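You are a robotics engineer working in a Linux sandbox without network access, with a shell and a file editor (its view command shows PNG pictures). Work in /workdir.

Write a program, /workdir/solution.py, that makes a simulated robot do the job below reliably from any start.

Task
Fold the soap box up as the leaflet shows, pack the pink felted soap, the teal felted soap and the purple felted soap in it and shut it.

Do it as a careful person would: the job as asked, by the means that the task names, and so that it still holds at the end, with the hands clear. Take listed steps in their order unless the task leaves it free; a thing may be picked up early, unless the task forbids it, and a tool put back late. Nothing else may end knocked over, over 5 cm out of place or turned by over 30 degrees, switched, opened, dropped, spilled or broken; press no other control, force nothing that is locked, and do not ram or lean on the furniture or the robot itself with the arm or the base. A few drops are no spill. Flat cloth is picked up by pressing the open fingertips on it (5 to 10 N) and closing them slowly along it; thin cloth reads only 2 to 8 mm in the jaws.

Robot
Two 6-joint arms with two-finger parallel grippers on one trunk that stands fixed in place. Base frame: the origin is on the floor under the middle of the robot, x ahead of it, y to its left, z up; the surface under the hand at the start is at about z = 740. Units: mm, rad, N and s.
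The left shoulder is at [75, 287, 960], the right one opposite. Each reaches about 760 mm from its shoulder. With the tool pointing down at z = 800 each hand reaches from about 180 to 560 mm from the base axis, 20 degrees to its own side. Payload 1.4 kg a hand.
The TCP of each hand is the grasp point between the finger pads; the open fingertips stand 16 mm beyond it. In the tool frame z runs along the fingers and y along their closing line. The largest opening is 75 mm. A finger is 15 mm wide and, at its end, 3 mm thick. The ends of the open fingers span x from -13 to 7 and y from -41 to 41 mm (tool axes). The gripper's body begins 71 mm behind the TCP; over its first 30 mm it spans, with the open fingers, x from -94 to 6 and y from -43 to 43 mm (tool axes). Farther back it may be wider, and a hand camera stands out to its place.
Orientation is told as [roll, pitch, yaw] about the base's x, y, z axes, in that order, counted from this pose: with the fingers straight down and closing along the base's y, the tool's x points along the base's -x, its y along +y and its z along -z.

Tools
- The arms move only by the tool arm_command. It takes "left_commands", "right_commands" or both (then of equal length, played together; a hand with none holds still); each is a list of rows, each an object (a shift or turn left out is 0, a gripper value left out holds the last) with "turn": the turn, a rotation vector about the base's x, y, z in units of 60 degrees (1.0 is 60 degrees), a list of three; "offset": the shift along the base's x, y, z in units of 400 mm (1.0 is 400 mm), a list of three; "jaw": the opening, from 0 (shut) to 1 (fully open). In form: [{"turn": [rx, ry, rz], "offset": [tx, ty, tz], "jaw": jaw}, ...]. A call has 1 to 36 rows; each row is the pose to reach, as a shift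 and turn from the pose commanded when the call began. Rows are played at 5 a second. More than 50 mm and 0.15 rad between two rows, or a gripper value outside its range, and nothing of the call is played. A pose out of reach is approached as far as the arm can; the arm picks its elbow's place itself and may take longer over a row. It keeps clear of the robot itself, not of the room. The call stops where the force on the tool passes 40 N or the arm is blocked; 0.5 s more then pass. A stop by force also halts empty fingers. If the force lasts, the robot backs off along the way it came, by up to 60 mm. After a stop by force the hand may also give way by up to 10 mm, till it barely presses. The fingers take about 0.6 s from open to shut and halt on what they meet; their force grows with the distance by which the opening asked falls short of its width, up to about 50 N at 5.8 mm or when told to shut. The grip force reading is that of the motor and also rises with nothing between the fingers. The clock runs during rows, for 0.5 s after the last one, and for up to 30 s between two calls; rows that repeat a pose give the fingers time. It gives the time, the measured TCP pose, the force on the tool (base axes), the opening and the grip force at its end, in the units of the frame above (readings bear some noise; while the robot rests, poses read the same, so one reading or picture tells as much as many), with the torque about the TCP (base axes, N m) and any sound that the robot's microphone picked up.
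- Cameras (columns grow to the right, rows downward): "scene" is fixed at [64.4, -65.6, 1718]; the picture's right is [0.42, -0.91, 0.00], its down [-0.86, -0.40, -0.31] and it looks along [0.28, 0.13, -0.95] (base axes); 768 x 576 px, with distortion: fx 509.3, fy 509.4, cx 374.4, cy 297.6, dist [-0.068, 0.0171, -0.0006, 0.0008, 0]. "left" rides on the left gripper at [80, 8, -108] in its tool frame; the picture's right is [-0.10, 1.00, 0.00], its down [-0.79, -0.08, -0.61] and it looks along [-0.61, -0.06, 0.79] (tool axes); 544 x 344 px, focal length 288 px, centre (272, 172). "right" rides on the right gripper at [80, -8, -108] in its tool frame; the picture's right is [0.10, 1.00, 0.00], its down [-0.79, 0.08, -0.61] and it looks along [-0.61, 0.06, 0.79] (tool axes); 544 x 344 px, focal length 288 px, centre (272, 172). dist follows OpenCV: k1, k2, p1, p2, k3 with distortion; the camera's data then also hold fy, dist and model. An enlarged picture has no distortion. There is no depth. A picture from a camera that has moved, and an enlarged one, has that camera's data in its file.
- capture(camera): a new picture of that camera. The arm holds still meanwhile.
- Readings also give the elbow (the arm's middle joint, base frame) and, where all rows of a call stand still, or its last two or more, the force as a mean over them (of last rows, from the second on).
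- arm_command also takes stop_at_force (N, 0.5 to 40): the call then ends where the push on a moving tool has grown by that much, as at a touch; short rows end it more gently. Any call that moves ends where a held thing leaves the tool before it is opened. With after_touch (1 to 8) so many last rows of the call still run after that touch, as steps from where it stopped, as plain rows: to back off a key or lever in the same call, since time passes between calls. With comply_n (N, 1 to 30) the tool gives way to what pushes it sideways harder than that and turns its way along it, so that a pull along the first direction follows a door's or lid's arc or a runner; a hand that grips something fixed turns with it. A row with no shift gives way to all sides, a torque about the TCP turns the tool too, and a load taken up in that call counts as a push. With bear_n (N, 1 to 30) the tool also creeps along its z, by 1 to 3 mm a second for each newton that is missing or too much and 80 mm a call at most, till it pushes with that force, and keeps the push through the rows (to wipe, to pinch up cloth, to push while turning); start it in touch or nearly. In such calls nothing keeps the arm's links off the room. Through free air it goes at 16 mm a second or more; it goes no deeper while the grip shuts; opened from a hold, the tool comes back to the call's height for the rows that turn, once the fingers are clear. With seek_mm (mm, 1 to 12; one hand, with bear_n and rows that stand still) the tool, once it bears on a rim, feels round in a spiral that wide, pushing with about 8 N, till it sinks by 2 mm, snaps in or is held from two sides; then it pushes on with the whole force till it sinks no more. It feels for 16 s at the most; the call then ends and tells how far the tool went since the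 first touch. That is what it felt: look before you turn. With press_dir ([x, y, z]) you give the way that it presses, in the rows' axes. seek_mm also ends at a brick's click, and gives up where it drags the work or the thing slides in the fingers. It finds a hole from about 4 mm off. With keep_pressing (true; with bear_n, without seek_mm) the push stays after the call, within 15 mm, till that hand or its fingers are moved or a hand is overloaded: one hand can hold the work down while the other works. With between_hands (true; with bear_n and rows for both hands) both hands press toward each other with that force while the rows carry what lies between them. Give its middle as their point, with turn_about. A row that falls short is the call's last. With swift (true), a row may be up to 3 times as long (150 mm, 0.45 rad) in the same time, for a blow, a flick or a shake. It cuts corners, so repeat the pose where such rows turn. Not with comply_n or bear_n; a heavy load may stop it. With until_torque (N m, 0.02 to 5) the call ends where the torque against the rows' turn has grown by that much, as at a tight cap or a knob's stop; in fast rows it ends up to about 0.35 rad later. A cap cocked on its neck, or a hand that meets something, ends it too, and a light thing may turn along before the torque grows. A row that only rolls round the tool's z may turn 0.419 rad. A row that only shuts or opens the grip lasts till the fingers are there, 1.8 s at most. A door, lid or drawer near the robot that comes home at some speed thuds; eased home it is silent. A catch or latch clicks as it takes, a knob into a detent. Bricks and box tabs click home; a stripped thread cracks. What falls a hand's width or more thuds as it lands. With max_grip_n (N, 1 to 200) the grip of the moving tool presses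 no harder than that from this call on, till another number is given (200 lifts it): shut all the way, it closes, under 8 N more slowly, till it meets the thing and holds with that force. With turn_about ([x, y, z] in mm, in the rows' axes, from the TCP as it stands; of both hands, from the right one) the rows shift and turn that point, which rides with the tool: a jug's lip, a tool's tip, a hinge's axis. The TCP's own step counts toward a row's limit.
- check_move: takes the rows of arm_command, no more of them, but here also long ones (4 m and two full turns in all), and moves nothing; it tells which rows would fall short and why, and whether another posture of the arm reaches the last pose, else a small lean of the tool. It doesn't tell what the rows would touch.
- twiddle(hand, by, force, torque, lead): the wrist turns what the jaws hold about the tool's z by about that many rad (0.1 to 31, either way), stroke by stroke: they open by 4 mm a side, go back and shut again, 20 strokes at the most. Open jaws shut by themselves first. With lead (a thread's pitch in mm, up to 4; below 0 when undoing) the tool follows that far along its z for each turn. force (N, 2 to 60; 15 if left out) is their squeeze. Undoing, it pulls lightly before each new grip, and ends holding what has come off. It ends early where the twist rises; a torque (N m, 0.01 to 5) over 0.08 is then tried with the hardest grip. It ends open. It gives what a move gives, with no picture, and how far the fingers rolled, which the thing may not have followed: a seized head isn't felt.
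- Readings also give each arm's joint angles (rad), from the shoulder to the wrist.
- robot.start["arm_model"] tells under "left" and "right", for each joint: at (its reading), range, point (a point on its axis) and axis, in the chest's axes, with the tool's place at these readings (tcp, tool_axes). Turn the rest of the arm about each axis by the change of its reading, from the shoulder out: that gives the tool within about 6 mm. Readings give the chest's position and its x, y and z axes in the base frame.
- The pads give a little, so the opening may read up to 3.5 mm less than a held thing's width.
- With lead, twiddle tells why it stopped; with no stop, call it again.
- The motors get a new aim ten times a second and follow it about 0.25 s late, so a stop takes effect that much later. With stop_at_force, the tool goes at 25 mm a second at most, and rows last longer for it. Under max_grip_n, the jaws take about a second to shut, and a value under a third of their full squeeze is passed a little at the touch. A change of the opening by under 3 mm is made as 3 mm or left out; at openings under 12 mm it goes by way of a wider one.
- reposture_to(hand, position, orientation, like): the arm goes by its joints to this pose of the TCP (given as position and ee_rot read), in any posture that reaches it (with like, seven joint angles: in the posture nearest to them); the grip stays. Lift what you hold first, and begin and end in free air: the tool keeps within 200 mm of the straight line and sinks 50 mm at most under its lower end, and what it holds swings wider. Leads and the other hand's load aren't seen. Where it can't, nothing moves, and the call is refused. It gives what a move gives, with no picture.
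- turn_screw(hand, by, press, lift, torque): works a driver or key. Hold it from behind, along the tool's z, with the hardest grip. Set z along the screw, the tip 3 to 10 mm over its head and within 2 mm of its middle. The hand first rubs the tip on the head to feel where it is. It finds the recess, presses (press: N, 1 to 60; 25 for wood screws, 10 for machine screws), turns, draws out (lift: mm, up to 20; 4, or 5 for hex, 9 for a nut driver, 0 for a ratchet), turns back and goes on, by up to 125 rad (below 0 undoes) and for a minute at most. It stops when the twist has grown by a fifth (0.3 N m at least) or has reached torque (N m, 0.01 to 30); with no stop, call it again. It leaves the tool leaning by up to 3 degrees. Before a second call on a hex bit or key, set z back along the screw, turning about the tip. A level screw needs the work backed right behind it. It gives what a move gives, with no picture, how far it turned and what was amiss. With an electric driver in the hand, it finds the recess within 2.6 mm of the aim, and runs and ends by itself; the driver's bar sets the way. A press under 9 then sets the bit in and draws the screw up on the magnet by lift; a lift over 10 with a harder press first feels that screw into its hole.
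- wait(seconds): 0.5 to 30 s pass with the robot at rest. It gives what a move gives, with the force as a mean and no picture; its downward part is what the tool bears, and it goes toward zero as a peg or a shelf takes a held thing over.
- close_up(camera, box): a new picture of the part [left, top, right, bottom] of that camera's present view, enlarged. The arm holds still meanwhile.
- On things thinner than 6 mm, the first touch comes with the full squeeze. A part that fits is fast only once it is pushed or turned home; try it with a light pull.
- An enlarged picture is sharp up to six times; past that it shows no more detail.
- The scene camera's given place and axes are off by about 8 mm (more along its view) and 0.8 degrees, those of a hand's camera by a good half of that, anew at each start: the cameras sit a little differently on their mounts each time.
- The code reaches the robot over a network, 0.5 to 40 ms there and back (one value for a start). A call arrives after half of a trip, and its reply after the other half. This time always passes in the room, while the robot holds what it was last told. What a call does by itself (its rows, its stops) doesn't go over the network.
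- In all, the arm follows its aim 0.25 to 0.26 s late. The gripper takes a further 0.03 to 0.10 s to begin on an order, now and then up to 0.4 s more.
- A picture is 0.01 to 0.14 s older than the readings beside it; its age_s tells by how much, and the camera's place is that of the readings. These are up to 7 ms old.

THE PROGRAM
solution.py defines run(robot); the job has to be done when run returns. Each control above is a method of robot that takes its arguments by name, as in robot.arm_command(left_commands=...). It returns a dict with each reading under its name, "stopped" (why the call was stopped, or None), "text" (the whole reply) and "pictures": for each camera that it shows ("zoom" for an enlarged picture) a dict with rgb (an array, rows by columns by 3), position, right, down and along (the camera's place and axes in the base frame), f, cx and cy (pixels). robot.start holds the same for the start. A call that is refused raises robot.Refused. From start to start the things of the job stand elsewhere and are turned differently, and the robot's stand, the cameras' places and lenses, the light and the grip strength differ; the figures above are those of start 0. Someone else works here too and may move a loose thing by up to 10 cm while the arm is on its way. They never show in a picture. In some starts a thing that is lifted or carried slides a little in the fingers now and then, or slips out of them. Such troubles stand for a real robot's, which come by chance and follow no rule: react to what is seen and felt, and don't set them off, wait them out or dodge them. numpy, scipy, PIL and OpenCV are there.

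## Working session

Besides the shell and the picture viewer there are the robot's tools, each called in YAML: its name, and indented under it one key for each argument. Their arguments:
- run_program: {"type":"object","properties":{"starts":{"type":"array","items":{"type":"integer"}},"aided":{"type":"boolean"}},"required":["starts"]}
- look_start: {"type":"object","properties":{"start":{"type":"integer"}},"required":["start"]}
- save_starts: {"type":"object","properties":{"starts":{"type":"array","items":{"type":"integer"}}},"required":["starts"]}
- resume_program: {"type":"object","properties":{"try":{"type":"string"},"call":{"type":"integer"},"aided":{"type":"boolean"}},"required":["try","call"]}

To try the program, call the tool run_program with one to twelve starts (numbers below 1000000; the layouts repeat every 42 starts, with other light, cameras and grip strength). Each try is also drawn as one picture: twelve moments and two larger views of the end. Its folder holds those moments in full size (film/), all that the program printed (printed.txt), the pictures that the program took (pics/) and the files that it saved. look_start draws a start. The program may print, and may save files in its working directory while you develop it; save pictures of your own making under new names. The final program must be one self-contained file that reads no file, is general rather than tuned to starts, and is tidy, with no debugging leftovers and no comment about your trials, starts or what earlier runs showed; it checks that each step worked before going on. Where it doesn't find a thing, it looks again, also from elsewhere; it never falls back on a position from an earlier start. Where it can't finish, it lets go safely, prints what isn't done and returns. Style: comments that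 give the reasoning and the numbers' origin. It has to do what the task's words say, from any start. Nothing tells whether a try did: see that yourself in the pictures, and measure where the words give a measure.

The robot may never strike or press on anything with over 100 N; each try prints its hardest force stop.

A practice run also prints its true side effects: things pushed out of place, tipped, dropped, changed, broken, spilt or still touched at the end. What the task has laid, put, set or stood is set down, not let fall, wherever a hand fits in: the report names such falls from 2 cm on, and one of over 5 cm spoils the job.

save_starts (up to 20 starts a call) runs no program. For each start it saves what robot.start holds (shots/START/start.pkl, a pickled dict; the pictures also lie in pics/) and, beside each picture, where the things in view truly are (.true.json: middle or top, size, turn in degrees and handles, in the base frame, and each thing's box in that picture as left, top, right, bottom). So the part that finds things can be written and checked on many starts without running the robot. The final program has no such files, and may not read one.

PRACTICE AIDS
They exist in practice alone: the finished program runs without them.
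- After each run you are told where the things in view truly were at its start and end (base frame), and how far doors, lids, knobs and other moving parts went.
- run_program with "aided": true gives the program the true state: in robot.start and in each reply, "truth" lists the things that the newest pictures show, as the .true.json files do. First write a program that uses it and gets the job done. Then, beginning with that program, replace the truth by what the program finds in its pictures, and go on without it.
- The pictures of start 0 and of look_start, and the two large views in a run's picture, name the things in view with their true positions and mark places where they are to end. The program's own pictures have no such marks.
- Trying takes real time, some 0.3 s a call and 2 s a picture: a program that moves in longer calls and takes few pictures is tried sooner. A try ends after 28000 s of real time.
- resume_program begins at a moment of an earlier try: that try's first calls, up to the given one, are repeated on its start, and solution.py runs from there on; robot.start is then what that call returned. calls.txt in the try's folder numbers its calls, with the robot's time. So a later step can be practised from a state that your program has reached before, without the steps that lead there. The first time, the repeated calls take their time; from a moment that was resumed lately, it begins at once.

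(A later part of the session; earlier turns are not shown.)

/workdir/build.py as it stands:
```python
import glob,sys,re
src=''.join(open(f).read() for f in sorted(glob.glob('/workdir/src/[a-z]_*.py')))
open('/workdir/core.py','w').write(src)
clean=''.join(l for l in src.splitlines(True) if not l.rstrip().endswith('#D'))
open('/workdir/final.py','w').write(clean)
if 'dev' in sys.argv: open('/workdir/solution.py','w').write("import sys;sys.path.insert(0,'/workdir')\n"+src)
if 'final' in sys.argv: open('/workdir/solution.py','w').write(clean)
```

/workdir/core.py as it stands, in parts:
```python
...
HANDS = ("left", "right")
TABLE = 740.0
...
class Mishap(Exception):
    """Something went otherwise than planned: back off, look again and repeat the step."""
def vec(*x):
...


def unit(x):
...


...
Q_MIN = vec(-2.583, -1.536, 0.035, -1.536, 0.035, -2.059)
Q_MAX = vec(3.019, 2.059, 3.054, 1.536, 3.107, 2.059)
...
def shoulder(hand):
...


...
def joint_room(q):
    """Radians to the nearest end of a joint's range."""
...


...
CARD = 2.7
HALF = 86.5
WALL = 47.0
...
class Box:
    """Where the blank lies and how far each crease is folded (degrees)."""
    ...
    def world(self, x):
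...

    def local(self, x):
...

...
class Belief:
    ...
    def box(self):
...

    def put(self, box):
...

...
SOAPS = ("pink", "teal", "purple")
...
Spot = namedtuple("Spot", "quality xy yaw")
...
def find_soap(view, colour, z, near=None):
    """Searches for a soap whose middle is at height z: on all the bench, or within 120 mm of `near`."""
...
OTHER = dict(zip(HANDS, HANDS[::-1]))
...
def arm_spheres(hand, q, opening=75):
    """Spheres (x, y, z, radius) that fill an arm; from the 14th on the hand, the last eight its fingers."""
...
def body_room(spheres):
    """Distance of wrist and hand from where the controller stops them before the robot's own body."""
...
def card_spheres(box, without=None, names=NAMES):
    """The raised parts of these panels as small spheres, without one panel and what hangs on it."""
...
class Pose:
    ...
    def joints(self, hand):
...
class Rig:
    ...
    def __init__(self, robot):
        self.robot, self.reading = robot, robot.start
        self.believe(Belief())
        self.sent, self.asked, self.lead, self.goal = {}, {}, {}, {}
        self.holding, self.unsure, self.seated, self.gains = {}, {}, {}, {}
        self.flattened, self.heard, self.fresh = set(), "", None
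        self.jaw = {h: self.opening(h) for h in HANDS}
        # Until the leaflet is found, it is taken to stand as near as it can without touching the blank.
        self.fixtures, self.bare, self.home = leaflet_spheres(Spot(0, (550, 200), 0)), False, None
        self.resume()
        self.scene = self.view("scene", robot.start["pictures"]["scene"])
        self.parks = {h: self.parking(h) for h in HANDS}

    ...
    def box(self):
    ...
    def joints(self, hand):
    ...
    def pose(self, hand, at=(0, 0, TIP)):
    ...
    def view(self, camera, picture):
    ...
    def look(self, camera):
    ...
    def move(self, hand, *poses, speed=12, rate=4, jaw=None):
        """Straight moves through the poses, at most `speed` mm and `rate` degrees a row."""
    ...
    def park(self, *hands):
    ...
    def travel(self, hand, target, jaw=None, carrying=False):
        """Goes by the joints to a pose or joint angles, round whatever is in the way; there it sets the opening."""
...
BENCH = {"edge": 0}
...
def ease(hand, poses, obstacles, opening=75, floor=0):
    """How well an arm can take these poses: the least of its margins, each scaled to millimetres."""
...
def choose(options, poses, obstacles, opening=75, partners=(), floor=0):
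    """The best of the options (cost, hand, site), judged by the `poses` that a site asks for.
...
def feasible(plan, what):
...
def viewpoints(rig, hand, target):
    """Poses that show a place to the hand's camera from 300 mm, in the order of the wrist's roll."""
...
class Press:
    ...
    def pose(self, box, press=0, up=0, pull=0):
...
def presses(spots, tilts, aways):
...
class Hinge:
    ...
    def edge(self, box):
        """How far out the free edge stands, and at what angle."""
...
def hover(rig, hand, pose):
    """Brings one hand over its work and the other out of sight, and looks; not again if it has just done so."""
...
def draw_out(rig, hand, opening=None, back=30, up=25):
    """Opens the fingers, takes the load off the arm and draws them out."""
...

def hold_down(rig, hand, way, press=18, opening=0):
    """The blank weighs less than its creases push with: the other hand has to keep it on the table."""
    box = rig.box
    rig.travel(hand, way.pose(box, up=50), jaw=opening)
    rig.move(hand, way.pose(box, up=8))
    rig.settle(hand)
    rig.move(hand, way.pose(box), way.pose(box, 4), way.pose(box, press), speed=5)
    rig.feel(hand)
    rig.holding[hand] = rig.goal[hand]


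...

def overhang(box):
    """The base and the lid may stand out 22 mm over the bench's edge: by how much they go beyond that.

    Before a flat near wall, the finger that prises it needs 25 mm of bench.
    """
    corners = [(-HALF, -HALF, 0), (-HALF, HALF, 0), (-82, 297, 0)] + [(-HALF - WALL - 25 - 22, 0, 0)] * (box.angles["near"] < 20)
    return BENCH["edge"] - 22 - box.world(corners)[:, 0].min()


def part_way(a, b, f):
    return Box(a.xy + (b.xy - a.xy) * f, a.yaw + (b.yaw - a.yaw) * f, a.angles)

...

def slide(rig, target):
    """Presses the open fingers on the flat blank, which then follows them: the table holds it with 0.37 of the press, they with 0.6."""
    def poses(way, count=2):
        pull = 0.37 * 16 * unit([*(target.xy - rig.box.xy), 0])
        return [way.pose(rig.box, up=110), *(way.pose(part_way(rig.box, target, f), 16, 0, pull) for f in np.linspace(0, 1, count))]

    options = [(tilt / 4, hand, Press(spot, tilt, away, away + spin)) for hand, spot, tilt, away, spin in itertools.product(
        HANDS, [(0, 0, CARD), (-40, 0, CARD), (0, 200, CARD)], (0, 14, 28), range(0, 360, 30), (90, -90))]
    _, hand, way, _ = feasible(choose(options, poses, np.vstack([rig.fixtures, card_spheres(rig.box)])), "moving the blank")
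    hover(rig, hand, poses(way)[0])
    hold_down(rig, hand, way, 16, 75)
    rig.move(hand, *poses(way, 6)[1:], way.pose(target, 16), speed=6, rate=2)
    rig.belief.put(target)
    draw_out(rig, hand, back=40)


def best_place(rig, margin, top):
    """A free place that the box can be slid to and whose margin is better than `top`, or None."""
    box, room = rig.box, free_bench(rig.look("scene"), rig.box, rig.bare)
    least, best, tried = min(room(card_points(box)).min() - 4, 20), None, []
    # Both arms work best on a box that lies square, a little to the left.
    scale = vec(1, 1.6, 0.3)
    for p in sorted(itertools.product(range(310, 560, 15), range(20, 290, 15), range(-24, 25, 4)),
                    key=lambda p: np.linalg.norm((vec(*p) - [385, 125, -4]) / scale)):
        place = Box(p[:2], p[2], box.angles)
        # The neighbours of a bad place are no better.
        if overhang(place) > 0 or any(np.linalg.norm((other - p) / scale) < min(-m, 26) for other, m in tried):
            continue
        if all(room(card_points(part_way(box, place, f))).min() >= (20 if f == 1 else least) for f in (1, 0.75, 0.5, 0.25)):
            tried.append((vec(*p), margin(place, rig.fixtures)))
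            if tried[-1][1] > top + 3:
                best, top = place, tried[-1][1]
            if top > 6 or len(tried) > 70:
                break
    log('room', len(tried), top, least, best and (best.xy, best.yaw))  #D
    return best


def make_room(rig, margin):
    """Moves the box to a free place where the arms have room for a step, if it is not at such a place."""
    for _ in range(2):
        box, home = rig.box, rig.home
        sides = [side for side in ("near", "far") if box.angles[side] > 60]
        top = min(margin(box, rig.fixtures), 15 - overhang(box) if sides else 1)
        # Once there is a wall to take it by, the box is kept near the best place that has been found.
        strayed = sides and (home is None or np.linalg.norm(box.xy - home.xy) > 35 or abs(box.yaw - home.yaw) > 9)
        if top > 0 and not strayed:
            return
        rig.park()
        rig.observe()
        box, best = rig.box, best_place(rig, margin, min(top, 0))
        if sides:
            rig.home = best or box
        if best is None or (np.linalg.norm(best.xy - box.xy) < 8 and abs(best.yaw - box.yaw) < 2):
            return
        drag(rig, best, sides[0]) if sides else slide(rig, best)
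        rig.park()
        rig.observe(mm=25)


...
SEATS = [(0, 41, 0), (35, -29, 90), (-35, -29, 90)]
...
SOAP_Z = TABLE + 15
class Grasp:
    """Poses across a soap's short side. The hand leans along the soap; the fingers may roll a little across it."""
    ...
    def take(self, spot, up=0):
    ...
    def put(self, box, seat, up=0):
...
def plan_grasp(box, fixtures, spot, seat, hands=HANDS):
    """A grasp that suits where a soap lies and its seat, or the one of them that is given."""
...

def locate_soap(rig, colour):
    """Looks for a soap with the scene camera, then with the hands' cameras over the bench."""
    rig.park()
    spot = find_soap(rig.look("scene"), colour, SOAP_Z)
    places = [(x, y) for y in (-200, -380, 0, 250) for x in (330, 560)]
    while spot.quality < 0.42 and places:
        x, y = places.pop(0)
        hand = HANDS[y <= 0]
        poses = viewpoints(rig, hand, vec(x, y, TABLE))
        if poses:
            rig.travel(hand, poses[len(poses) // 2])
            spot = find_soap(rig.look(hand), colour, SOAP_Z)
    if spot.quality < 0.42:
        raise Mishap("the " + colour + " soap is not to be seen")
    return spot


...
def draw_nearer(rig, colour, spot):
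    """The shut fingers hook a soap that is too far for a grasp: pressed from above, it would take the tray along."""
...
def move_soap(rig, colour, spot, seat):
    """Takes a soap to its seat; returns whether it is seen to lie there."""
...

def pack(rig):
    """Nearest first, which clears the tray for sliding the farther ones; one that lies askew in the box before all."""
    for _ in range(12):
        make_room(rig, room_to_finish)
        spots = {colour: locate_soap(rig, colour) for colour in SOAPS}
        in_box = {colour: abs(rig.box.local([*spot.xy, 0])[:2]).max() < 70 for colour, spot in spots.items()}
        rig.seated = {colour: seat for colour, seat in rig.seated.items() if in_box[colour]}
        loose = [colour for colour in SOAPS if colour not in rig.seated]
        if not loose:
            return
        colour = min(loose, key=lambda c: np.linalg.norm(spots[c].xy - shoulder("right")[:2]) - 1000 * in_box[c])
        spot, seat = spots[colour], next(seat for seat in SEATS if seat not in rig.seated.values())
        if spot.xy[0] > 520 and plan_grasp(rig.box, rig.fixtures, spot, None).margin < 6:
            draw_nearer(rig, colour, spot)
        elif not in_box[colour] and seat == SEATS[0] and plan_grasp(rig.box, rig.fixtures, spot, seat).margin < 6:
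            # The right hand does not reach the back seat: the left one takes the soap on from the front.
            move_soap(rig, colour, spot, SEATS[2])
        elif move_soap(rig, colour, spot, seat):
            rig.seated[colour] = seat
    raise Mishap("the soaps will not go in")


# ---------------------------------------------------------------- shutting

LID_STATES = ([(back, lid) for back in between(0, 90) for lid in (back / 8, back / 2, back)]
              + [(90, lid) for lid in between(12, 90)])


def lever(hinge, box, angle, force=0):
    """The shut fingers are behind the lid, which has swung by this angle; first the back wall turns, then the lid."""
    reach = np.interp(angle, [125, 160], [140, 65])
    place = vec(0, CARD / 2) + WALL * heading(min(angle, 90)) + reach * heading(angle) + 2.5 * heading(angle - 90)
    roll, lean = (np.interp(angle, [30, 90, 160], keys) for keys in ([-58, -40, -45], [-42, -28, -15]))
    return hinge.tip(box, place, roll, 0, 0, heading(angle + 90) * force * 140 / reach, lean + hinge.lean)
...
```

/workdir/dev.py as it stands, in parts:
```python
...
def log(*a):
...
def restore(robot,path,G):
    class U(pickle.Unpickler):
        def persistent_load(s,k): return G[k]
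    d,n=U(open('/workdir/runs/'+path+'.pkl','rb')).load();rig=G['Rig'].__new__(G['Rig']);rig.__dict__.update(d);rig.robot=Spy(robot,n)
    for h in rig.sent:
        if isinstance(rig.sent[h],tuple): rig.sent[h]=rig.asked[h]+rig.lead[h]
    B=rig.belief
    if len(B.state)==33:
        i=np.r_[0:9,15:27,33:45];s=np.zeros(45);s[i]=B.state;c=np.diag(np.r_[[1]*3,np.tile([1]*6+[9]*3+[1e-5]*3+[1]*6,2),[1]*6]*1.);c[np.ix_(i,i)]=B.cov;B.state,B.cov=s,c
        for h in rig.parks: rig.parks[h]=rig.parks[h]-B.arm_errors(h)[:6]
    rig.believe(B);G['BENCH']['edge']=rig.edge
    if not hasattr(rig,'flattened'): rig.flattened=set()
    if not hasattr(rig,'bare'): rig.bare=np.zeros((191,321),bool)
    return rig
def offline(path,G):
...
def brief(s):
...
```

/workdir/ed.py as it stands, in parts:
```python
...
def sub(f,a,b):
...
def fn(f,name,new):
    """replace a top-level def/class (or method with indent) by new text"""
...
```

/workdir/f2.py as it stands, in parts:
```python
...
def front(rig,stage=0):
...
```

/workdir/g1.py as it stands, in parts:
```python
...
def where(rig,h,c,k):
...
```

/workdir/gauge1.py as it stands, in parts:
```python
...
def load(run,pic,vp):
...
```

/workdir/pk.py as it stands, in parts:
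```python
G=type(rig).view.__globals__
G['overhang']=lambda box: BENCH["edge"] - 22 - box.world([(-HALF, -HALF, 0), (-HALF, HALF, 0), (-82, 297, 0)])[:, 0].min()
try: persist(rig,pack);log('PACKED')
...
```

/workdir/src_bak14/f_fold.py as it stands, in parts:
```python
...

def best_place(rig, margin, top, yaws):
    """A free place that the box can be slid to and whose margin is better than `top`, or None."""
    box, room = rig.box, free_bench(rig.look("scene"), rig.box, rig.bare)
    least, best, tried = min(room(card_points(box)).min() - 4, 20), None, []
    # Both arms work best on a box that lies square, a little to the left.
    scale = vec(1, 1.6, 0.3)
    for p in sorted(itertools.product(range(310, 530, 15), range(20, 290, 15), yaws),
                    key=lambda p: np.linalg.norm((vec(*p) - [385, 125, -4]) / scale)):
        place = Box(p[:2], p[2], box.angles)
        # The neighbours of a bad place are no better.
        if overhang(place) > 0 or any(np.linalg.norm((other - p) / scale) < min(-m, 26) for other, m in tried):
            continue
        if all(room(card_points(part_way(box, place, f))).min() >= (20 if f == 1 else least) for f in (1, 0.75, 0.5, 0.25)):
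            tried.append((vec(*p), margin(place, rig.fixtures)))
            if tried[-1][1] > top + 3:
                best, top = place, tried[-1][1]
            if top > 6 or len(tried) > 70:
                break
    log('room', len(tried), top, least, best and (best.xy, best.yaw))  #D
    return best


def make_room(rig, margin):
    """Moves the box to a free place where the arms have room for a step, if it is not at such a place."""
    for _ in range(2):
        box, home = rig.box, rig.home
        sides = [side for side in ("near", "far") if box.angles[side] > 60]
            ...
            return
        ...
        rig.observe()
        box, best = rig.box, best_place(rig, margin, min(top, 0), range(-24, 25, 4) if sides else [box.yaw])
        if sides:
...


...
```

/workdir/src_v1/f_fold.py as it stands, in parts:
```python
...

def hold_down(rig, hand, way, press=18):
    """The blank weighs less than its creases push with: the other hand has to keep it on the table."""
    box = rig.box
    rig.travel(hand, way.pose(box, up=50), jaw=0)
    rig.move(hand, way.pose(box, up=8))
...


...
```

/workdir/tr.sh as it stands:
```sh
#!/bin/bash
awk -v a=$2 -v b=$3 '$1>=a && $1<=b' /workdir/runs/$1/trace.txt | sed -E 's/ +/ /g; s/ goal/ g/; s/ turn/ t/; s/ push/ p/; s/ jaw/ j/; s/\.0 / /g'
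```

run_program:
  starts: [28,17,25,24,20]
  aided: true

```text
start 28: the program ran to its end; ended at 229 s after 159 calls; force stops 0; side effects: none; picture: runs/097_start28/film.png
truly, at the start (base frame, mm): soap box middle [393.0, 34.0, 741.0], turned 3.0 degrees; pink felted soap middle [742.0, -239.0, 755.0], turned 96.0 degrees; soap box inside top [393.0, 36.0, 743.0], turned 3.0 degrees; teal felted soap middle [657.0, -248.0, 755.0], turned 96.0 degrees; purple felted soap middle [573.0, -256.0, 755.0], turned 96.0 degrees; soap box left back ear middle [277.0, 138.0, 741.0], turned to 0.0 degrees (shut 90.0, open 0.0); soap box left side middle [283.0, 28.0, 741.0], turned to -0.0 degrees (shut 90.0, open 0.0); soap box back wall middle [387.0, 144.0, 741.0], turned to -0.0 degrees (shut 90.0, open 0.0); soap box left lid wing middle [281.0, 247.0, 741.0], turned to 0.0 degrees (shut 90.0, open 0.0); soap box lid middle [381.0, 249.0, 741.0], turned to 0.0 degrees (shut 90.0, open 0.0); soap box left front ear middle [290.0, -84.0, 741.0], turned to -0.0 degrees (shut 90.0, open 0.0); soap box front wall middle [399.0, -76.0, 741.0], turned to -0.0 degrees (shut 90.0, open 0.0); soap box right back ear middle [497.0, 150.0, 741.0], turned to 0.0 degrees (shut 90.0, open 0.0); soap box right side middle [503.0, 41.0, 741.0], turned to 0.0 degrees (shut 90.0, open 0.0); soap box wall top middle [401.0, -103.0, 741.0], turned to -0.0 degrees (shut 90.0, open 0.0); soap box inner wall middle [402.0, -129.0, 741.0], turned to 0.0 degrees (shut 90.0, open 0.0)
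truly, at the end (base frame, mm): soap box middle [393.0, 34.0, 741.0], turned 3.0 degrees; pink felted soap middle [363.0, 2.0, 754.0], turned 95.0 degrees; soap box inside top [393.0, 36.0, 743.0], turned 3.0 degrees; teal felted soap middle [427.0, 3.0, 754.0], turned 97.0 degrees; purple felted soap middle [387.0, 73.0, 754.0], turned 2.0 degrees; soap box lid flap middle [375.0, 350.0, 741.0], turned to -0.0 degrees (shut 90.0, open 0.0); soap box left lid wing middle [281.0, 247.0, 741.0], turned to -0.0 degrees (shut 90.0, open 0.0); soap box lid middle [381.0, 249.0, 741.0], turned to -0.0 degrees (shut 90.0, open 0.0); soap box left back ear middle [277.0, 138.0, 741.0], turned to 0.0 degrees (shut 90.0, open 0.0); soap box right lid wing middle [481.0, 258.0, 741.0], turned to 0.0 degrees (shut 90.0, open 0.0)
truly, parts that move: soap box left back ear turns from 90 (shut) to 0 (open) degrees: 0 at the start, 0 to 0 on the way, 0 at the end; soap box left side turns from 90 (shut) to 0 (open) degrees: -0 at the start, -0 to -0 on the way, 0 at the end; soap box back wall turns from 90 (shut) to 0 (open) degrees: -0 at the start, -0 to -0 on the way, 0 at the end; soap box left lid wing turns from 90 (shut) to 0 (open) degrees: 0 at the start, 0 to 0 on the way, -0 at the end; soap box lid turns from 90 (shut) to 0 (open) degrees: 0 at the start, 0 to 0 on the way, -0 at the end; soap box left front ear turns from 90 (shut) to 0 (open) degrees: -0 at the start, -0 to -0 on the way, 0 at the end; soap box front wall turns from 90 (shut) to 0 (open) degrees: -0 at the start, -0 to -0 on the way, 0 at the end; soap box right back ear turns from 90 (shut) to 0 (open) degrees: 0 at the start, 0 to 0 on the way, 0 at the end

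start 17: the program ran to its end; ended at 252 s after 172 calls; force stops 0; side effects: none; picture: runs/097_start17/film.png
truly, at the start (base frame, mm): soap box middle [477.0, 161.0, 741.0], turned 7.0 degrees; pink felted soap middle [679.0, -150.0, 755.0], turned 87.0 degrees; soap box inside top [476.0, 162.0, 743.0], turned 7.0 degrees; teal felted soap middle [594.0, -145.0, 755.0], turned 87.0 degrees; purple felted soap middle [509.0, -140.0, 755.0], turned 87.0 degrees; soap box left side middle [367.0, 147.0, 741.0], turned to 0.0 degrees (shut 90.0, open 0.0); soap box left back ear middle [354.0, 256.0, 741.0], turned to 0.0 degrees (shut 90.0, open 0.0); soap box left front ear middle [382.0, 35.0, 741.0], turned to -0.0 degrees (shut 90.0, open 0.0); soap box back wall middle [463.0, 270.0, 741.0], turned to -0.0 degrees (shut 90.0, open 0.0); soap box front wall middle [490.0, 51.0, 741.0], turned to -0.0 degrees (shut 90.0, open 0.0); soap box wall top middle [494.0, 25.0, 741.0], turned to -0.0 degrees (shut 90.0, open 0.0); soap box left lid wing middle [350.0, 365.0, 741.0], turned to 0.0 degrees (shut 90.0, open 0.0); soap box inner wall middle [497.0, -2.0, 741.0], turned to 0.0 degrees (shut 90.0, open 0.0); soap box lid middle [450.0, 374.0, 741.0], turned to 0.0 degrees (shut 90.0, open 0.0); soap box right side middle [586.0, 174.0, 741.0], turned to 0.0 degrees (shut 90.0, open 0.0); soap tray middle [594.0, -145.0, 746.0], turned 87.0 degrees
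truly, at the end (base frame, mm): soap box middle [400.0, 138.0, 741.0], turned 0.0 degrees; pink felted soap middle [363.0, 113.0, 754.0], turned 91.0 degrees; soap box inside top [400.0, 139.0, 743.0], turned 0.0 degrees; teal felted soap middle [432.0, 116.0, 754.0], turned 93.0 degrees; purple felted soap middle [400.0, 180.0, 754.0], turned 178.0 degrees; soap box left lid wing middle [299.0, 356.0, 742.0], turned to 0.0 degrees (shut 90.0, open 0.0); soap box lid flap middle [399.0, 453.0, 741.0], turned to 0.0 degrees (shut 90.0, open 0.0); soap box lid middle [399.0, 353.0, 742.0], turned to -0.0 degrees (shut 90.0, open 0.0); soap box left back ear middle [290.0, 247.0, 742.0], turned to 0.0 degrees (shut 90.0, open 0.0); soap box back wall middle [400.0, 248.0, 741.0], turned to 0.0 degrees (shut 90.0, open 0.0); soap box right lid wing middle [500.0, 356.0, 742.0], turned to 0.0 degrees (shut 90.0, open 0.0)
truly, parts that move: soap box left side turns from 90 (shut) to 0 (open) degrees: 0 at the start, 0 to 0 on the way, 0 at the end; soap box left back ear turns from 90 (shut) to 0 (open) degrees: 0 at the start, 0 to 0 on the way, 0 at the end; soap box left front ear turns from 90 (shut) to 0 (open) degrees: -0 at the start, -0 to -0 on the way, 0 at the end; soap box back wall turns from 90 (shut) to 0 (open) degrees: -0 at the start, -0 to -0 on the way, 0 at the end; soap box front wall turns from 90 (shut) to 0 (open) degrees: -0 at the start, -0 to -0 on the way, 0 at the end; soap box wall top turns from 90 (shut) to 0 (open) degrees: -0 at the start, -0 to -0 on the way, -0 at the end; soap box left lid wing turns from 90 (shut) to 0 (open) degrees: 0 at the start, 0 to 0 on the way, 0 at the end; soap box inner wall turns from 90 (shut) to 0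 (open) degrees: 0 at the start, 0 to 0 on the way, -0 at the end

start 25: the program ran to its end; ended at 241 s after 176 calls; force stops 0; side effects: none; picture: runs/097_start25/film.png
truly, at the start (base frame, mm): soap box middle [388.0, 188.0, 741.0], turned -5.0 degrees; pink felted soap middle [485.0, -131.0, 755.0], turned -97.0 degrees; soap box inside top [388.0, 190.0, 743.0], turned -5.0 degrees; teal felted soap middle [569.0, -140.0, 755.0], turned -97.0 degrees; purple felted soap middle [654.0, -150.0, 755.0], turned -97.0 degrees; soap box left front ear middle [268.0, 87.0, 741.0], turned to -0.0 degrees (shut 90.0, open 0.0); soap box left side middle [278.0, 199.0, 741.0], turned to 0.0 degrees (shut 90.0, open 0.0); soap box front wall middle [377.0, 79.0, 741.0], turned to -0.0 degrees (shut 90.0, open 0.0); soap box wall top middle [375.0, 52.0, 741.0], turned to -0.0 degrees (shut 90.0, open 0.0); soap box inner wall middle [372.0, 26.0, 741.0], turned to 0.0 degrees (shut 90.0, open 0.0); soap box left back ear middle [289.0, 308.0, 741.0], turned to 0.0 degrees (shut 90.0, open 0.0); soap box right front ear middle [487.0, 66.0, 741.0], turned to -0.0 degrees (shut 90.0, open 0.0); soap box back wall middle [398.0, 298.0, 741.0], turned to -0.0 degrees (shut 90.0, open 0.0); soap box right side middle [497.0, 178.0, 741.0], turned to 0.0 degrees (shut 90.0, open 0.0); soap box right back ear middle [508.0, 287.0, 741.0], turned to 0.0 degrees (shut 90.0, open 0.0); soap box left lid wing middle [309.0, 415.0, 741.0], turned to 0.0 degrees (shut 90.0, open 0.0)
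truly, at the end (base frame, mm): soap box middle [388.0, 189.0, 741.0], turned -5.0 degrees; pink felted soap middle [395.0, 230.0, 754.0], turned 175.0 degrees; soap box inside top [388.0, 190.0, 743.0], turned -5.0 degrees; teal felted soap middle [421.0, 160.0, 754.0], turned -96.0 degrees; purple felted soap middle [350.0, 169.0, 754.0], turned -96.0 degrees; soap box left lid wing middle [309.0, 415.0, 742.0], turned to 0.0 degrees (shut 90.0, open 0.0); soap box left back ear middle [289.0, 308.0, 742.0], turned to 0.0 degrees (shut 90.0, open 0.0); soap box lid flap middle [418.0, 503.0, 741.0], turned to 0.0 degrees (shut 90.0, open 0.0); soap box lid middle [408.0, 403.0, 742.0], turned to -0.0 degrees (shut 90.0, open 0.0); soap box back wall middle [398.0, 298.0, 741.0], turned to 0.0 degrees (shut 90.0, open 0.0); soap box left side middle [278.0, 199.0, 742.0], turned to 0.0 degrees (shut 90.0, open 0.0); soap box right lid wing middle [508.0, 397.0, 742.0], turned to 0.0 degrees (shut 90.0, open 0.0); soap box right back ear middle [508.0, 287.0, 742.0], turned to 0.0 degrees (shut 90.0, open 0.0)
truly, parts that move: soap box left front ear turns from 90 (shut) to 0 (open) degrees: -0 at the start, -0 to -0 on the way, 0 at the end; soap box left side turns from 90 (shut) to 0 (open) degrees: 0 at the start, 0 to 0 on the way, 0 at the end; soap box front wall turns from 90 (shut) to 0 (open) degrees: -0 at the start, -0 to -0 on the way, 0 at the end; soap box wall top turns from 90 (shut) to 0 (open) degrees: -0 at the start, -0 to -0 on the way, -0 at the end; soap box inner wall turns from 90 (shut) to 0 (open) degrees: 0 at the start, 0 to 0 on the way, -0 at the end; soap box left back ear turns from 90 (shut) to 0 (open) degrees: 0 at the start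, 0 to 0 on the way, 0 at the end; soap box right front ear turns from 90 (shut) to 0 (open) degrees: -0 at the start, -0 to -0 on the way, 0 at the end; soap box back wall turns from 90 (shut) to 0 (open) degrees: -0 at the start, -0 to -0 on the way, 0 at the end

start 24: the program ran to its end; ended at 193 s after 123 calls; force stops 0; side effects: none; picture: runs/097_start24/film.png
truly, at the start (base frame, mm): soap box middle [389.0, 152.0, 741.0], turned 15.0 degrees; pink felted soap middle [295.0, -86.0, 755.0], turned 159.0 degrees; soap box inside top [388.0, 154.0, 743.0], turned 15.0 degrees; teal felted soap middle [265.0, -165.0, 755.0], turned 159.0 degrees; purple felted soap middle [235.0, -244.0, 755.0], turned 159.0 degrees; soap box left side middle [282.0, 124.0, 741.0], turned to 0.0 degrees (shut 90.0, open 0.0); soap box left front ear middle [311.0, 15.0, 741.0], turned to -0.0 degrees (shut 90.0, open 0.0); soap box front wall middle [417.0, 45.0, 741.0], turned to -0.0 degrees (shut 90.0, open 0.0); soap box wall top middle [424.0, 19.0, 741.0], turned to -0.0 degrees (shut 90.0, open 0.0); soap box left back ear middle [255.0, 230.0, 741.0], turned to 0.0 degrees (shut 90.0, open 0.0); soap box back wall middle [361.0, 259.0, 741.0], turned to -0.0 degrees (shut 90.0, open 0.0); soap box inner wall middle [430.0, -6.0, 741.0], turned to 0.0 degrees (shut 90.0, open 0.0); soap tray middle [265.0, -165.0, 746.0], turned 159.0 degrees; soap box right side middle [495.0, 180.0, 741.0], turned to 0.0 degrees (shut 90.0, open 0.0); soap box right front ear middle [524.0, 71.0, 741.0], turned to -0.0 degrees (shut 90.0, open 0.0); leaflet middle [600.0, 202.0, 888.0], turned -84.0 degrees
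truly, at the end (base frame, mm): soap box middle [371.0, 184.0, 741.0], turned 8.0 degrees; pink felted soap middle [295.0, -86.0, 755.0], turned 159.0 degrees; soap box inside top [371.0, 186.0, 743.0], turned 8.0 degrees; teal felted soap middle [265.0, -165.0, 755.0], turned 159.0 degrees; purple felted soap middle [235.0, -244.0, 755.0], turned 159.0 degrees; soap box left lid wing middle [241.0, 386.0, 742.0], turned to 0.0 degrees (shut 90.0, open 0.0); soap box lid flap middle [327.0, 497.0, 741.0], turned to 0.0 degrees (shut 90.0, open 0.0); soap box lid middle [341.0, 397.0, 742.0], turned to -0.0 degrees (shut 90.0, open 0.0); soap box left back ear middle [247.0, 277.0, 742.0], turned to 0.0 degrees (shut 90.0, open 0.0); soap box back wall middle [356.0, 293.0, 742.0], turned to 0.0 degrees (shut 90.0, open 0.0); soap box right lid wing middle [440.0, 415.0, 742.0], turned to 0.0 degrees (shut 90.0, open 0.0); soap box right back ear middle [464.0, 308.0, 742.0], turned to 0.0 degrees (shut 90.0, open 0.0); soap box left side middle [262.0, 169.0, 742.0], turned to 0.1 degrees (shut 90.0, open 0.0); napkin basket middle [520.0, -410.0, 765.0], turned -90.0 degrees; soap tray middle [265.0, -165.0, 746.0], turned 159.0 degrees
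truly, parts that move: soap box left side turns from 90 (shut) to 0 (open) degrees: 0 at the start, 0 to 0.1 on the way, 0.1 at the end; soap box left front ear turns from 90 (shut) to 0 (open) degrees: -0 at the start, -0 to -0 on the way, 0 at the end; soap box front wall turns from 90 (shut) to 0 (open) degrees: -0 at the start, -0 to -0 on the way, 0 at the end; soap box wall top turns from 90 (shut) to 0 (open) degrees: -0 at the start, -0 to -0 on the way, -0 at the end; soap box left back ear turns from 90 (shut) to 0 (open) degrees: 0 at the start, 0 to 0 on the way, 0 at the end; soap box back wall turns from 90 (shut) to 0 (open) degrees: -0 at the start, -0 to -0 on the way, 0 at the end; soap box inner wall turns from 90 (shut) to 0 (open) degrees: 0 at the start, 0 to 0 on the way, -0 at the end; soap box right side turns from 90 (shut) to 0 (open) degrees: 0 at the start, 0 to 0 on the way, 0 at the end

start 20: the program ran to its end; ended at 120 s after 69 calls; force stops 0; side effects: none; picture: runs/097_start20/film.png
truly, at the start (base frame, mm): soap box middle [387.0, 31.0, 741.0], turned 33.0 degrees; pink felted soap middle [250.0, -245.0, 755.0], turned -95.0 degrees; soap box inside top [386.0, 32.0, 743.0], turned 33.0 degrees; teal felted soap middle [335.0, -252.0, 755.0], turned -95.0 degrees; purple felted soap middle [420.0, -260.0, 755.0], turned -95.0 degrees; soap box left side middle [295.0, -29.0, 741.0], turned to 0.0 degrees (shut 90.0, open 0.0); soap box left back ear middle [235.0, 62.0, 741.0], turned to 0.0 degrees (shut 90.0, open 0.0); soap box back wall middle [327.0, 123.0, 741.0], turned to -0.0 degrees (shut 90.0, open 0.0); soap box left front ear middle [357.0, -123.0, 741.0], turned to -0.0 degrees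 (shut 90.0, open 0.0); soap box left lid wing middle [183.0, 159.0, 741.0], turned to 0.0 degrees (shut 90.0, open 0.0); soap box front wall middle [448.0, -61.0, 741.0], turned to -0.0 degrees (shut 90.0, open 0.0); soap box lid middle [269.0, 211.0, 741.0], turned to -0.0 degrees (shut 90.0, open 0.0); soap tray middle [335.0, -252.0, 746.0], turned -95.0 degrees; soap box wall top middle [462.0, -84.0, 741.0], turned to -0.0 degrees (shut 90.0, open 0.0); soap box right side middle [479.0, 92.0, 741.0], turned to 0.0 degrees (shut 90.0, open 0.0); soap box right back ear middle [419.0, 183.0, 741.0], turned to 0.0 degrees (shut 90.0, open 0.0)
truly, at the end (base frame, mm): soap box middle [387.0, 113.0, 741.0], turned 24.0 degrees; pink felted soap middle [250.0, -245.0, 755.0], turned -95.0 degrees; soap box inside top [387.0, 114.0, 743.0], turned 24.0 degrees; teal felted soap middle [335.0, -252.0, 755.0], turned -95.0 degrees; purple felted soap middle [420.0, -260.0, 755.0], turned -95.0 degrees; soap box lid flap middle [260.0, 401.0, 742.0], turned to 0.0 degrees (shut 90.0, open 0.0); soap box lid middle [300.0, 309.0, 742.0], turned to -0.0 degrees (shut 90.0, open 0.0); soap box left lid wing middle [207.0, 272.0, 742.0], turned to 0.0 degrees (shut 90.0, open 0.0); soap box right lid wing middle [391.0, 353.0, 742.0], turned to 0.0 degrees (shut 90.0, open 0.0); soap tray middle [335.0, -252.0, 746.0], turned -95.0 degrees; soap box back wall middle [343.0, 213.0, 742.0], turned to 0.0 degrees (shut 90.0, open 0.0); soap box left back ear middle [243.0, 168.0, 742.0], turned to 0.0 degrees (shut 90.0, open 0.0); soap box right back ear middle [444.0, 257.0, 742.0], turned to 0.1 degrees (shut 90.0, open 0.0)
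truly, parts that move: soap box left side turns from 90 (shut) to 0 (open) degrees: 0 at the start, 0 to 0.1 on the way, 0.1 at the end; soap box left back ear turns from 90 (shut) to 0 (open) degrees: 0 at the start, 0 to 0 on the way, 0 at the end; soap box back wall turns from 90 (shut) to 0 (open) degrees: -0 at the start, -0 to -0 on the way, 0 at the end; soap box left front ear turns from 90 (shut) to 0 (open) degrees: -0 at the start, -0 to -0 on the way, 0 at the end; soap box left lid wing turns from 90 (shut) to 0 (open) degrees: 0 at the start, 0 to 0 on the way, 0 at the end; soap box front wall turns from 90 (shut) to 0 (open) degrees: -0 at the start, -0 to 0.2 on the way, 0.1 at the end; soap box lid turns from 90 (shut) to 0 (open) degrees: -0 at the start, -0 to -0 on the way, -0 at the end; soap box wall top turns from 90 (shut) to 0 (open) degrees: -0 at the start, -0 to -0 on the way, -0 at the end
```

```bash
cd /workdir && cat > lg2.sh <<'E'
#!/bin/bash
# lg2.sh RUN fromRegex [width]
cat runs/$1/log.txt | sed -n "/$2/,\$p" | grep -v -e 'feel' -e 'left the tool' -e KEEP | sed "s/{'along'/{a/; s/'flip'/f/; s/'lean'/l/; s/'roll'/r/; s/ !top=90 !inner=90//; s/array//; s/; the commanded.*//; s/'//g" | cut -c1-${3:-150}
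E
chmod +x lg2.sh; for s in 24 20; do echo == $s; ./lg2.sh 097_start$s 'KEEP s0' 260 | head -24; done; echo == 28;  ./lg2.sh 097_start28 'KEEP s0' | grep -v seen | head -40
```

```text
== 24
35   seen 390 150 14   0.91 | (389 152 15) 
room 2 8.3 10.6 (([370., 185.]), -4.0)
plan moving the blank 34.3 left {tilt: 0, away: 0, spin: 90}
39   seen 390 150 14   0.87 | (389 152 15) 
50   seen 372 178 9   0.89 | (374 179 9) 
51   seen 375 177 9   0.89 | (374 179 9) 
room 2 8.3 18.6 (([370., 185.]), -4.0)
plan moving the blank 45.1 left {tilt: 0, away: 0, spin: 90}
55   seen 376 178 9   0.85 | (374 179 9) 
66   seen 370 182 8   0.89 | (372 182 9) 
plan the purple soap -43.3 left {f: 1, l: 12, rolls: (8, 0), turned: 0}
MISHAP 74 the arms have no room for the purple soap
79   seen 373 181 8   0.89 | (372 182 9) 
80   seen 373 181 8   0.89 | (372 182 9) 
room 2 8.3 20 (([370., 185.]), -4.0)
plan moving the blank 46.0 left {tilt: 0, away: 0, spin: 90}
84   seen 374 181 8   0.83 | (372 182 9) 
95   seen 370 182 8   0.89 | (372 183 8) 
96   seen 372 181 8   0.89 | (372 183 8) 
room 2 8.3 20 (([370., 185.]), -4.0)
plan moving the blank 46.7 left {tilt: 0, away: 0, spin: 90}
100   seen 374 182 8   0.83 | (372 183 8) 
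111   seen 369 184 8   0.89 | (371 184 8) 
plan the purple soap -43.3 left {f: 1, l: 12, rolls: (8, 0), turned: 0}
== 20
35   seen 387 32 33   0.98 | (387 31 33) 
room 1 15.9 20 (([385., 125.]), -4.0)
plan moving the blank 61.7 left {tilt: 0, away: 0, spin: 90}
39   seen 388 32 33   0.95 | (387 31 33) 
50   seen 393 115 0   0.06 | (387 103 26) 
MISHAP 50 the box is not as expected
51   seen 395 115 0   0.06 | (387 103 26) 
find_box 0.9 [388. 104.] 27
53   seen 387 102 26   0.98 | (387 103 26) 
54   seen 387 102 26   0.98 | (387 103 26) 
room 1 14.8 20 (([385., 125.]), -4.0)
plan moving the blank 61.7 left {tilt: 0, away: 0, spin: 90}
58   seen 388 102 26   0.96 | (387 103 26) 
69   seen 389 124 0   0.06 | (387 113 24) 
MISHAP 69 the box is not as expected
GIVEUP the box is not as expected
== 28
plan the purple soap 19.3 right {f: 1, l: -12, rolls: (0, 0), turned: 0}
  soap purple 79.3 [ 573. -254.] 97.5 expected [ 573. -257.] 95.0 [([573.0, -256.0, 755.0], 96.0)]
  soap purple 69.3 [392.5  74.6] 2.5 expected [389.5  74.6] 3.2 [([388.0, 72.0, 827.0], 3.0)]
  soap purple 78.7 [389.4  76.3] 2.5 expected [392.4  77.3] 3.2 [([387.0, 73.0, 754.0], 2.0)]
plan the teal soap 49.1 right [30, 1]
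  soap teal 70.8 [ 658. -251.] 92.5 expected [ 658. -244.] 102.5 [([657.0, -248.0, 755.0], 96.0)]
plan the teal soap 13.6 right {f: 1, l: 0, rolls: (-8, 0), turned: 0}
  soap teal 70.4 [ 594. -263.] 92.5 expected [ 590. -260.] 97.5 [([591.0, -263.0, 755.0], 97.0)]
  soap teal 72.7 [428.8  14. ] 100.0 expected [429.8  11. ] 93.2 [([429.0, 10.0, 836.0], 98.0)]
  soap teal 72.2 [429.1   3.1] 95.0 expected [430.1  10.1] 93.2 [([427.0, 3.0, 754.0], 97.0)]
plan the pink soap 24.7 right [51, 1]
  soap pink 79.6 [ 740. -241.] 92.5 expected [ 742. -236.] 97.5 [([742.0, -239.0, 755.0], 96.0)]
MISHAP 124 a hand does not get to its place
plan the pink soap 13.6 right {f: 1, l: 0, rolls: (-8, 0), turned: 0}
  soap pink 80.5 [ 605. -259.] 95.0 expected [ 604. -255.] 97.5 [([603.0, -258.0, 755.0], 97.0)]
  soap pink 72.4 [355.8   6.5] 95.0 expected [356.8   3.5] 93.2 [([356.0, 4.0, 831.0], 95.0)]
  soap pink 78.2 [363.4   4.3] 95.0 expected [361.4   5.3] 93.2 [([363.0, 2.0, 754.0], 95.0)]
PACKED
```

```bash
cd /workdir && cat > t.py <<'E'
import core,dev,pickle,json,glob
from core import *
G=vars(core)
rig=dev.offline('097_start24/s0',G)
f=sorted(glob.glob('runs/097_start24/pics/*_scene.png'))[-1]
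pic=json.load(open(f[:-4]+'.json'));pic['rgb']=cv2.imread(f)[...,::-1]
v=rig.view('scene',pic)
for c in SOAPS: print(c,find_soap(v,c,SOAP_Z))
b=Box((372,182),8)
for xy,yaw in (((235,-244),159),((225,-244),159),((245,-244),159),((265,-165),159),((264,-369),174),((273,-284),174),((282,-200),174),((250,-245),85),((259,-189),83),((277,-59),98),((289,-196),13),((278,-162),60)):
    sp=Spot(1,vec(*xy),yaw);p=plan_grasp(b,rig.fixtures,sp,None);g=p.site
    o=[]
    for up in (0,80):
        po=g.take(sp,up);q=po.joints('right');s=arm_spheres('right',q,62);o+=[np.argmin(np.minimum(q-Q_MIN,Q_MAX-q)),round(200*(joint_room(q)-.03)),round(body_room(s))]
    print(xy,yaw,round(p.margin),dev.brief(g),o,[round(plan_grasp(b,rig.fixtures,sp,s).margin) for s in SEATS])
E
python3 t.py
```

```text
pink Spot(quality=np.float32(0.7471067), xy=array([297., -85.]), yaw=np.float64(157.5))
teal Spot(quality=np.float32(0.31230277), xy=array([ 268., -162.]), yaw=np.float64(145.0))
purple Spot(quality=np.float32(0.16077077), xy=array([ 236., -243.]), yaw=np.float64(152.5))
(235, -244) 159 -4 {'flip': -1, 'lean': -12, 'rolls': (8, 0), 'turned': 0} [np.int64(2), 153, 0, np.int64(3), 99, 25] [-66, -66, -52]
(225, -244) 159 -10 {'flip': -1, 'lean': -12, 'rolls': (8, 0), 'turned': 0} [np.int64(2), 144, -10, np.int64(3), 101, 15] [-70, -70, -62]
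(245, -244) 159 2 {'flip': -1, 'lean': -12, 'rolls': (0, 0), 'turned': 0} [np.int64(2), 148, 3, np.int64(3), 111, 28] [-56, -56, -42]
(265, -165) 159 8 {'flip': -1, 'lean': 0, 'rolls': (8, 0), 'turned': 0} [np.int64(2), 172, 3, np.int64(3), 112, 28] [8, 8, 8]
(264, -369) 174 2 {'flip': -1, 'lean': -12, 'rolls': (0, 0), 'turned': 0} [np.int64(3), 159, 20, np.int64(3), 99, 45] [-65, -53, -33]
(273, -284) 174 1 {'flip': -1, 'lean': 0, 'rolls': (0, 0), 'turned': 0} [np.int64(2), 134, 1, np.int64(3), 139, 26] [-56, -44, -24]
(282, -200) 174 10 {'flip': -1, 'lean': 0, 'rolls': (0, 0), 'turned': 0} [np.int64(2), 156, 10, np.int64(3), 135, 35] [7, 7, 7]
(250, -245) 85 20 {'flip': 1, 'lean': 0, 'rolls': (0, 0), 'turned': 0} [np.int64(2), 100, 31, np.int64(2), 126, 39] [12, 11, 19]
(259, -189) 83 20 {'flip': 1, 'lean': 0, 'rolls': (0, 0), 'turned': 0} [np.int64(2), 132, 41, np.int64(3), 139, 48] [19, 11, 19]
(277, -59) 98 20 {'flip': 1, 'lean': 0, 'rolls': (0, 0), 'turned': 0} [np.int64(3), 171, 47, np.int64(3), 116, 60] [20, 20, 20]
(289, -196) 13 20 {'flip': 1, 'lean': 0, 'rolls': (0, 0), 'turned': 0} [np.int64(2), 168, 21, np.int64(3), 132, 46] [14, 14, 14]
(278, -162) 60 20 {'flip': 1, 'lean': 0, 'rolls': (0, 0), 'turned': 0} [np.int64(2), 170, 58, np.int64(3), 132, 75] [21, 21, 19]
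```

```bash
cd /workdir && cat >> t.py <<'E'
print()
sp=Spot(1,vec(235,-244),159);p=plan_grasp(b,rig.fixtures,sp,None);print(p.hand)
for lean in (-24,-12,0,12):
  for flip in (1,-1):
    g=Grasp(flip,lean,(0,0),0);po=g.take(sp);q=po.joints('right')
    if q is None: continue
    s=arm_spheres('right',q,62);i=13+np.argmin(s[13:,0]-s[13:,3]-np.where(s[13:,2]-s[13:,3]<880,160,135))
    print(lean,flip,np.round(q,2),round(200*(joint_room(q)-.03)),round(body_room(s)),i,s[i],round((s[:-8,2]-s[:-8,3]).min()-TABLE-48))
E
python3 t.py | tail -9
```

```text
right
-24 1 [ 0.2  0.3  2.5  0.8  1.3 -2.6] -120 2 42 [ 181.1 -267.2  852.5   19. ] 19
-24 -1 [0.1 0.6 2.1 0.8 1.4 0.4] 140 48 26 [ 204.7 -241.   910.4   22. ] -18
-12 1 [ 0.3  0.2  2.6  0.6  1.4 -2.5] -91 -16 42 [ 163.1 -260.3  841.6   19. ] 21
-12 -1 [0.1 0.5 2.3 0.6 1.5 0.5] 139 -7 26 [ 175.2 -229.6  900.9   22. ] 2
0 1 [ 0.5  0.1  2.8  0.3  1.6 -2.3] -59 -32 42 [ 147.5 -254.3  827.    19. ] 20
0 -1 [0.2 0.3 2.5 0.4 1.6 0.5] 102 -34 26 [ 148.1 -219.2  885.    22. ] 20
12 1 [ 0.7  0.1  2.9  0.1  1.7 -2.1] -23 -45 40 [ 135.9 -235.9  828.8   21. ] 2
12 -1 [0.3 0.1 2.7 0.2 1.7 0.6] 68 -57 26 [ 124.7 -210.2  863.4   22. ] 21
```

```bash
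cd /workdir && cat >> t.py <<'E'
print()
for lean in (-12,0):
  for turned in (0,180):
   for seat in SEATS:
    g=Grasp(-1,lean,(0,0),turned);po=g.put(b,seat);q=po.joints('right')
    if q is None: print(None);continue
    print(lean,turned,seat,np.round(q,2),round(200*(joint_room(q)-.03)),round(ease('right',[po,g.put(b,seat,80)],rig.fixtures,62,48)[0]))
print(sp and 1, bool(sp), [ (x.x) for x in [Grasp(-1,-12,(0,0),0).take(sp)]])
E
python3 t.py | tail -13
```

```text
None
-12 0 (35, -29, 90) [0.8 1.3 0.7 1.1 1.4 2.2] -37 -1000
-12 0 (-35, -29, 90) [0.9 1.  1.2 0.8 1.4 2.3] -55 -1000
None
None
None
None
None
0 0 (-35, -29, 90) [0.9 1.1 0.9 1.1 1.6 2.4] -63 -1000
None
None
None
1 True [array([ 235., -244.,  755.])]
```

```bash
cd /workdir && cat > e.py <<'E'
from ed import *
sub('f','''def hold_down(rig, hand, way, press=18, opening=0):''','''def hold_down(rig, hand, way, press=18):''')
sub('f','''way.pose(box, up=50), jaw=opening)''','''way.pose(box, up=50), jaw=0)''')
fn('f','slide','''
def slide(rig, target):
    """Presses on the flat blank and slides it: the table holds it with 0.37 of the press, the fingers with 0.6."""
    def poses(way):
        pull = 3.7 * unit([*(target.xy - rig.box.xy), 0])
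        return [way.pose(rig.box, up=110), way.pose(rig.box, 10, 0, pull), way.pose(target, 10, 0, pull)]

    options = [(way.tilt / 4, hand, way) for hand in HANDS
               for way in presses([(0, 0, CARD), (-45, 0, CARD), (0, 215, CARD)], (0, 14, 28), range(90, 271, 45))]
    _, hand, way, _ = feasible(choose(options, poses, np.vstack([rig.fixtures, card_spheres(rig.box)]), 0), "moving the blank")
    hover(rig, hand, poses(way)[0])
    hold_down(rig, hand, way, 10)
    rig.move(hand, *poses(way)[1:], way.pose(target, 10), speed=6)
    moved = rig.pose(hand, rig.goal[hand].at).x - way.pose(rig.box).x
    rig.belief.put(Box(rig.box.xy + moved[:2], rig.box.yaw, rig.box.angles))
    draw_out(rig, hand, back=40)
''')
fn('f','overhang','''
def overhang(box):
    """By how much the box stands out too far over the bench's edge.

    The base and the lid may by 22 mm. Of the flat blank the lid's middle has to lie on the bench, and so has
    the place 25 mm before the near wall, for the finger that prises it.
    """
    if max(box.angles["near"], box.angles["far"]) < 60:
        return BENCH["edge"] - box.world([(-HALF - WALL - 25, 0, 0), (-30, 215, 0)])[:, 0].min()
    return BENCH["edge"] - 22 - box.world([(-HALF, -HALF, 0), (-HALF, HALF, 0), (-82, 297, 0)])[:, 0].min()
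''')
sub('f','''def best_place(rig, margin, top):''','''def best_place(rig, margin, top, yaws):''')
sub('f','''range(310, 560, 15), range(20, 290, 15), range(-24, 25, 4)),''','''range(310, 560, 15), range(20, 290, 15), yaws),''')
sub('f','''min(top, 0))''','''min(top, 0), range(-24, 25, 4) if sides else [box.yaw])''')
fn('g','locate_soap','''
def locate_soaps(rig):
    """Looks for the soaps with the scene camera, then with the hands' cameras over the box and the bench."""
    rig.park()
    view, spots = rig.look("scene"), dict.fromkeys(SOAPS, Spot(0, None, 0))
    for x, y in [(330, -200), rig.box.xy, *itertools.product((560, 330), (-100, -380, 250)), (None, None)]:
        spots = {colour: max(spot, find_soap(view, colour, SOAP_Z), key=lambda s: s.quality) for colour, spot in spots.items()}
        if x is None or min(spot.quality for spot in spots.values()) > 0.5:
            break
        hand = HANDS[y < 100]
        if poses := viewpoints(rig, hand, vec(x, y, TABLE)):
            rig.park(OTHER[hand])
            rig.travel(hand, poses[len(poses) // 2])
            view = rig.look(hand)
    log('  spots', *[(round(s.quality * 100), s.xy) for s in spots.values()])  #D
    for colour, spot in spots.items():
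        if spot.quality < 0.36:
            raise Mishap("the " + colour + " soap is not to be seen")
    return spots
''')
fn('g','pack','''
def pack(rig):
    """Nearest first, which clears the tray for sliding the farther ones; one that lies askew in the box before all."""
    def margin(colour, seat):
        return plan_grasp(rig.box, rig.fixtures, spots[colour], seat).margin

    def rank(colour):
        awkward = margin(colour, SEATS[2]) < 0
        return not in_box[colour], awkward, np.linalg.norm(spots[colour].xy - shoulder("right")[:2])

    for _ in range(14):
        make_room(rig, room_to_finish)
        spots = locate_soaps(rig)
        in_box = {colour: abs(rig.box.local([*spot.xy, 0])[:2]).max() < 70 for colour, spot in spots.items()}
        rig.seated = {colour: seat for colour, seat in rig.seated.items() if in_box[colour]}
        if len(rig.seated) == len(SOAPS):
            return
        colour = min((colour for colour in SOAPS if colour not in rig.seated), key=rank)
        spot, seat = spots[colour], next(seat for seat in SEATS if seat not in rig.seated.values())
        if spot.xy[0] > 520 and margin(colour, None) < 6:
            draw_nearer(rig, colour, spot)
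        elif margin(colour, SEATS[2]) < 0 and rig.vacated and np.linalg.norm(rig.vacated.xy - spot.xy) > 60:
            # No grasp suits both ends of the way: it is changed at the place that another soap has left.
            move_soap(rig, colour, spot, (*rig.box.local([*rig.vacated.xy, 0])[:2], rig.vacated.yaw - rig.box.yaw))
        elif not in_box[colour] and seat == SEATS[0] and margin(colour, seat) < 6:
            # The right hand does not reach the back seat: the left one takes the soap on from the front.
            move_soap(rig, colour, spot, SEATS[2])
        elif move_soap(rig, colour, spot, seat):
            rig.seated[colour] = seat
        if not in_box[colour] and rig.vacated is None:
            rig.vacated = spot
    raise Mishap("the soaps will not go in")
''')
sub('d','''self.flattened, self.heard, self.fresh = set(), "", None''','''self.flattened, self.heard, self.fresh, self.vacated = set(), "", None, None''')
sub('/workdir/dev.py',"    if not hasattr(rig,'bare')","    if not hasattr(rig,'vacated'): rig.vacated=None\n    if not hasattr(rig,'bare')")
E
python3 e.py; python3 build.py dev; (python3 chain.py 1 7 11 14 > tmp/c0.txt &) ; python3 chain.py 16 17 27 41 22; sleep 3; cat tmp/c0.txt; ./tr.sh 097_start28 114 124
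```

```text
16 e268 lf688(0.7) [S430,185,16] [d385,170,-4] top:-1
17 e288 lf712(0.7) [S460,140,7] [d385,140,-4] NBE:1 top:-1
27 e336 lf744(0.8) [d415,125,-4] [d430,125,-8] [d445,125,-4]
41 e228 lf640(0.8) [S400,125,2] [d385,125,-4] top:-1
22 e290 lf720(0.8) [d385,125,-4] [d400,125,-4] [d400,95,0]
1 e352 lf756(0.8) [S520,170,12] nearov:-1 [d430,170,-4] [d445,170,-8] [d445,170,-12] [d460,170,-4] [d460,170,0] [d445,155,0] near wingpr:0 [d430,125,-4]
7 e336 lf756(0.7) [d415,125,-4] [d430,125,-8] [d445,125,-4]
118 draw_neare r g 209.1 -306.2 14 off 8.1 -0.6 12 t 0.3 -2.7 -0.3 F 0 0 0 p -0.1 0.1 -1.2 j 0/0 42N |4|
```

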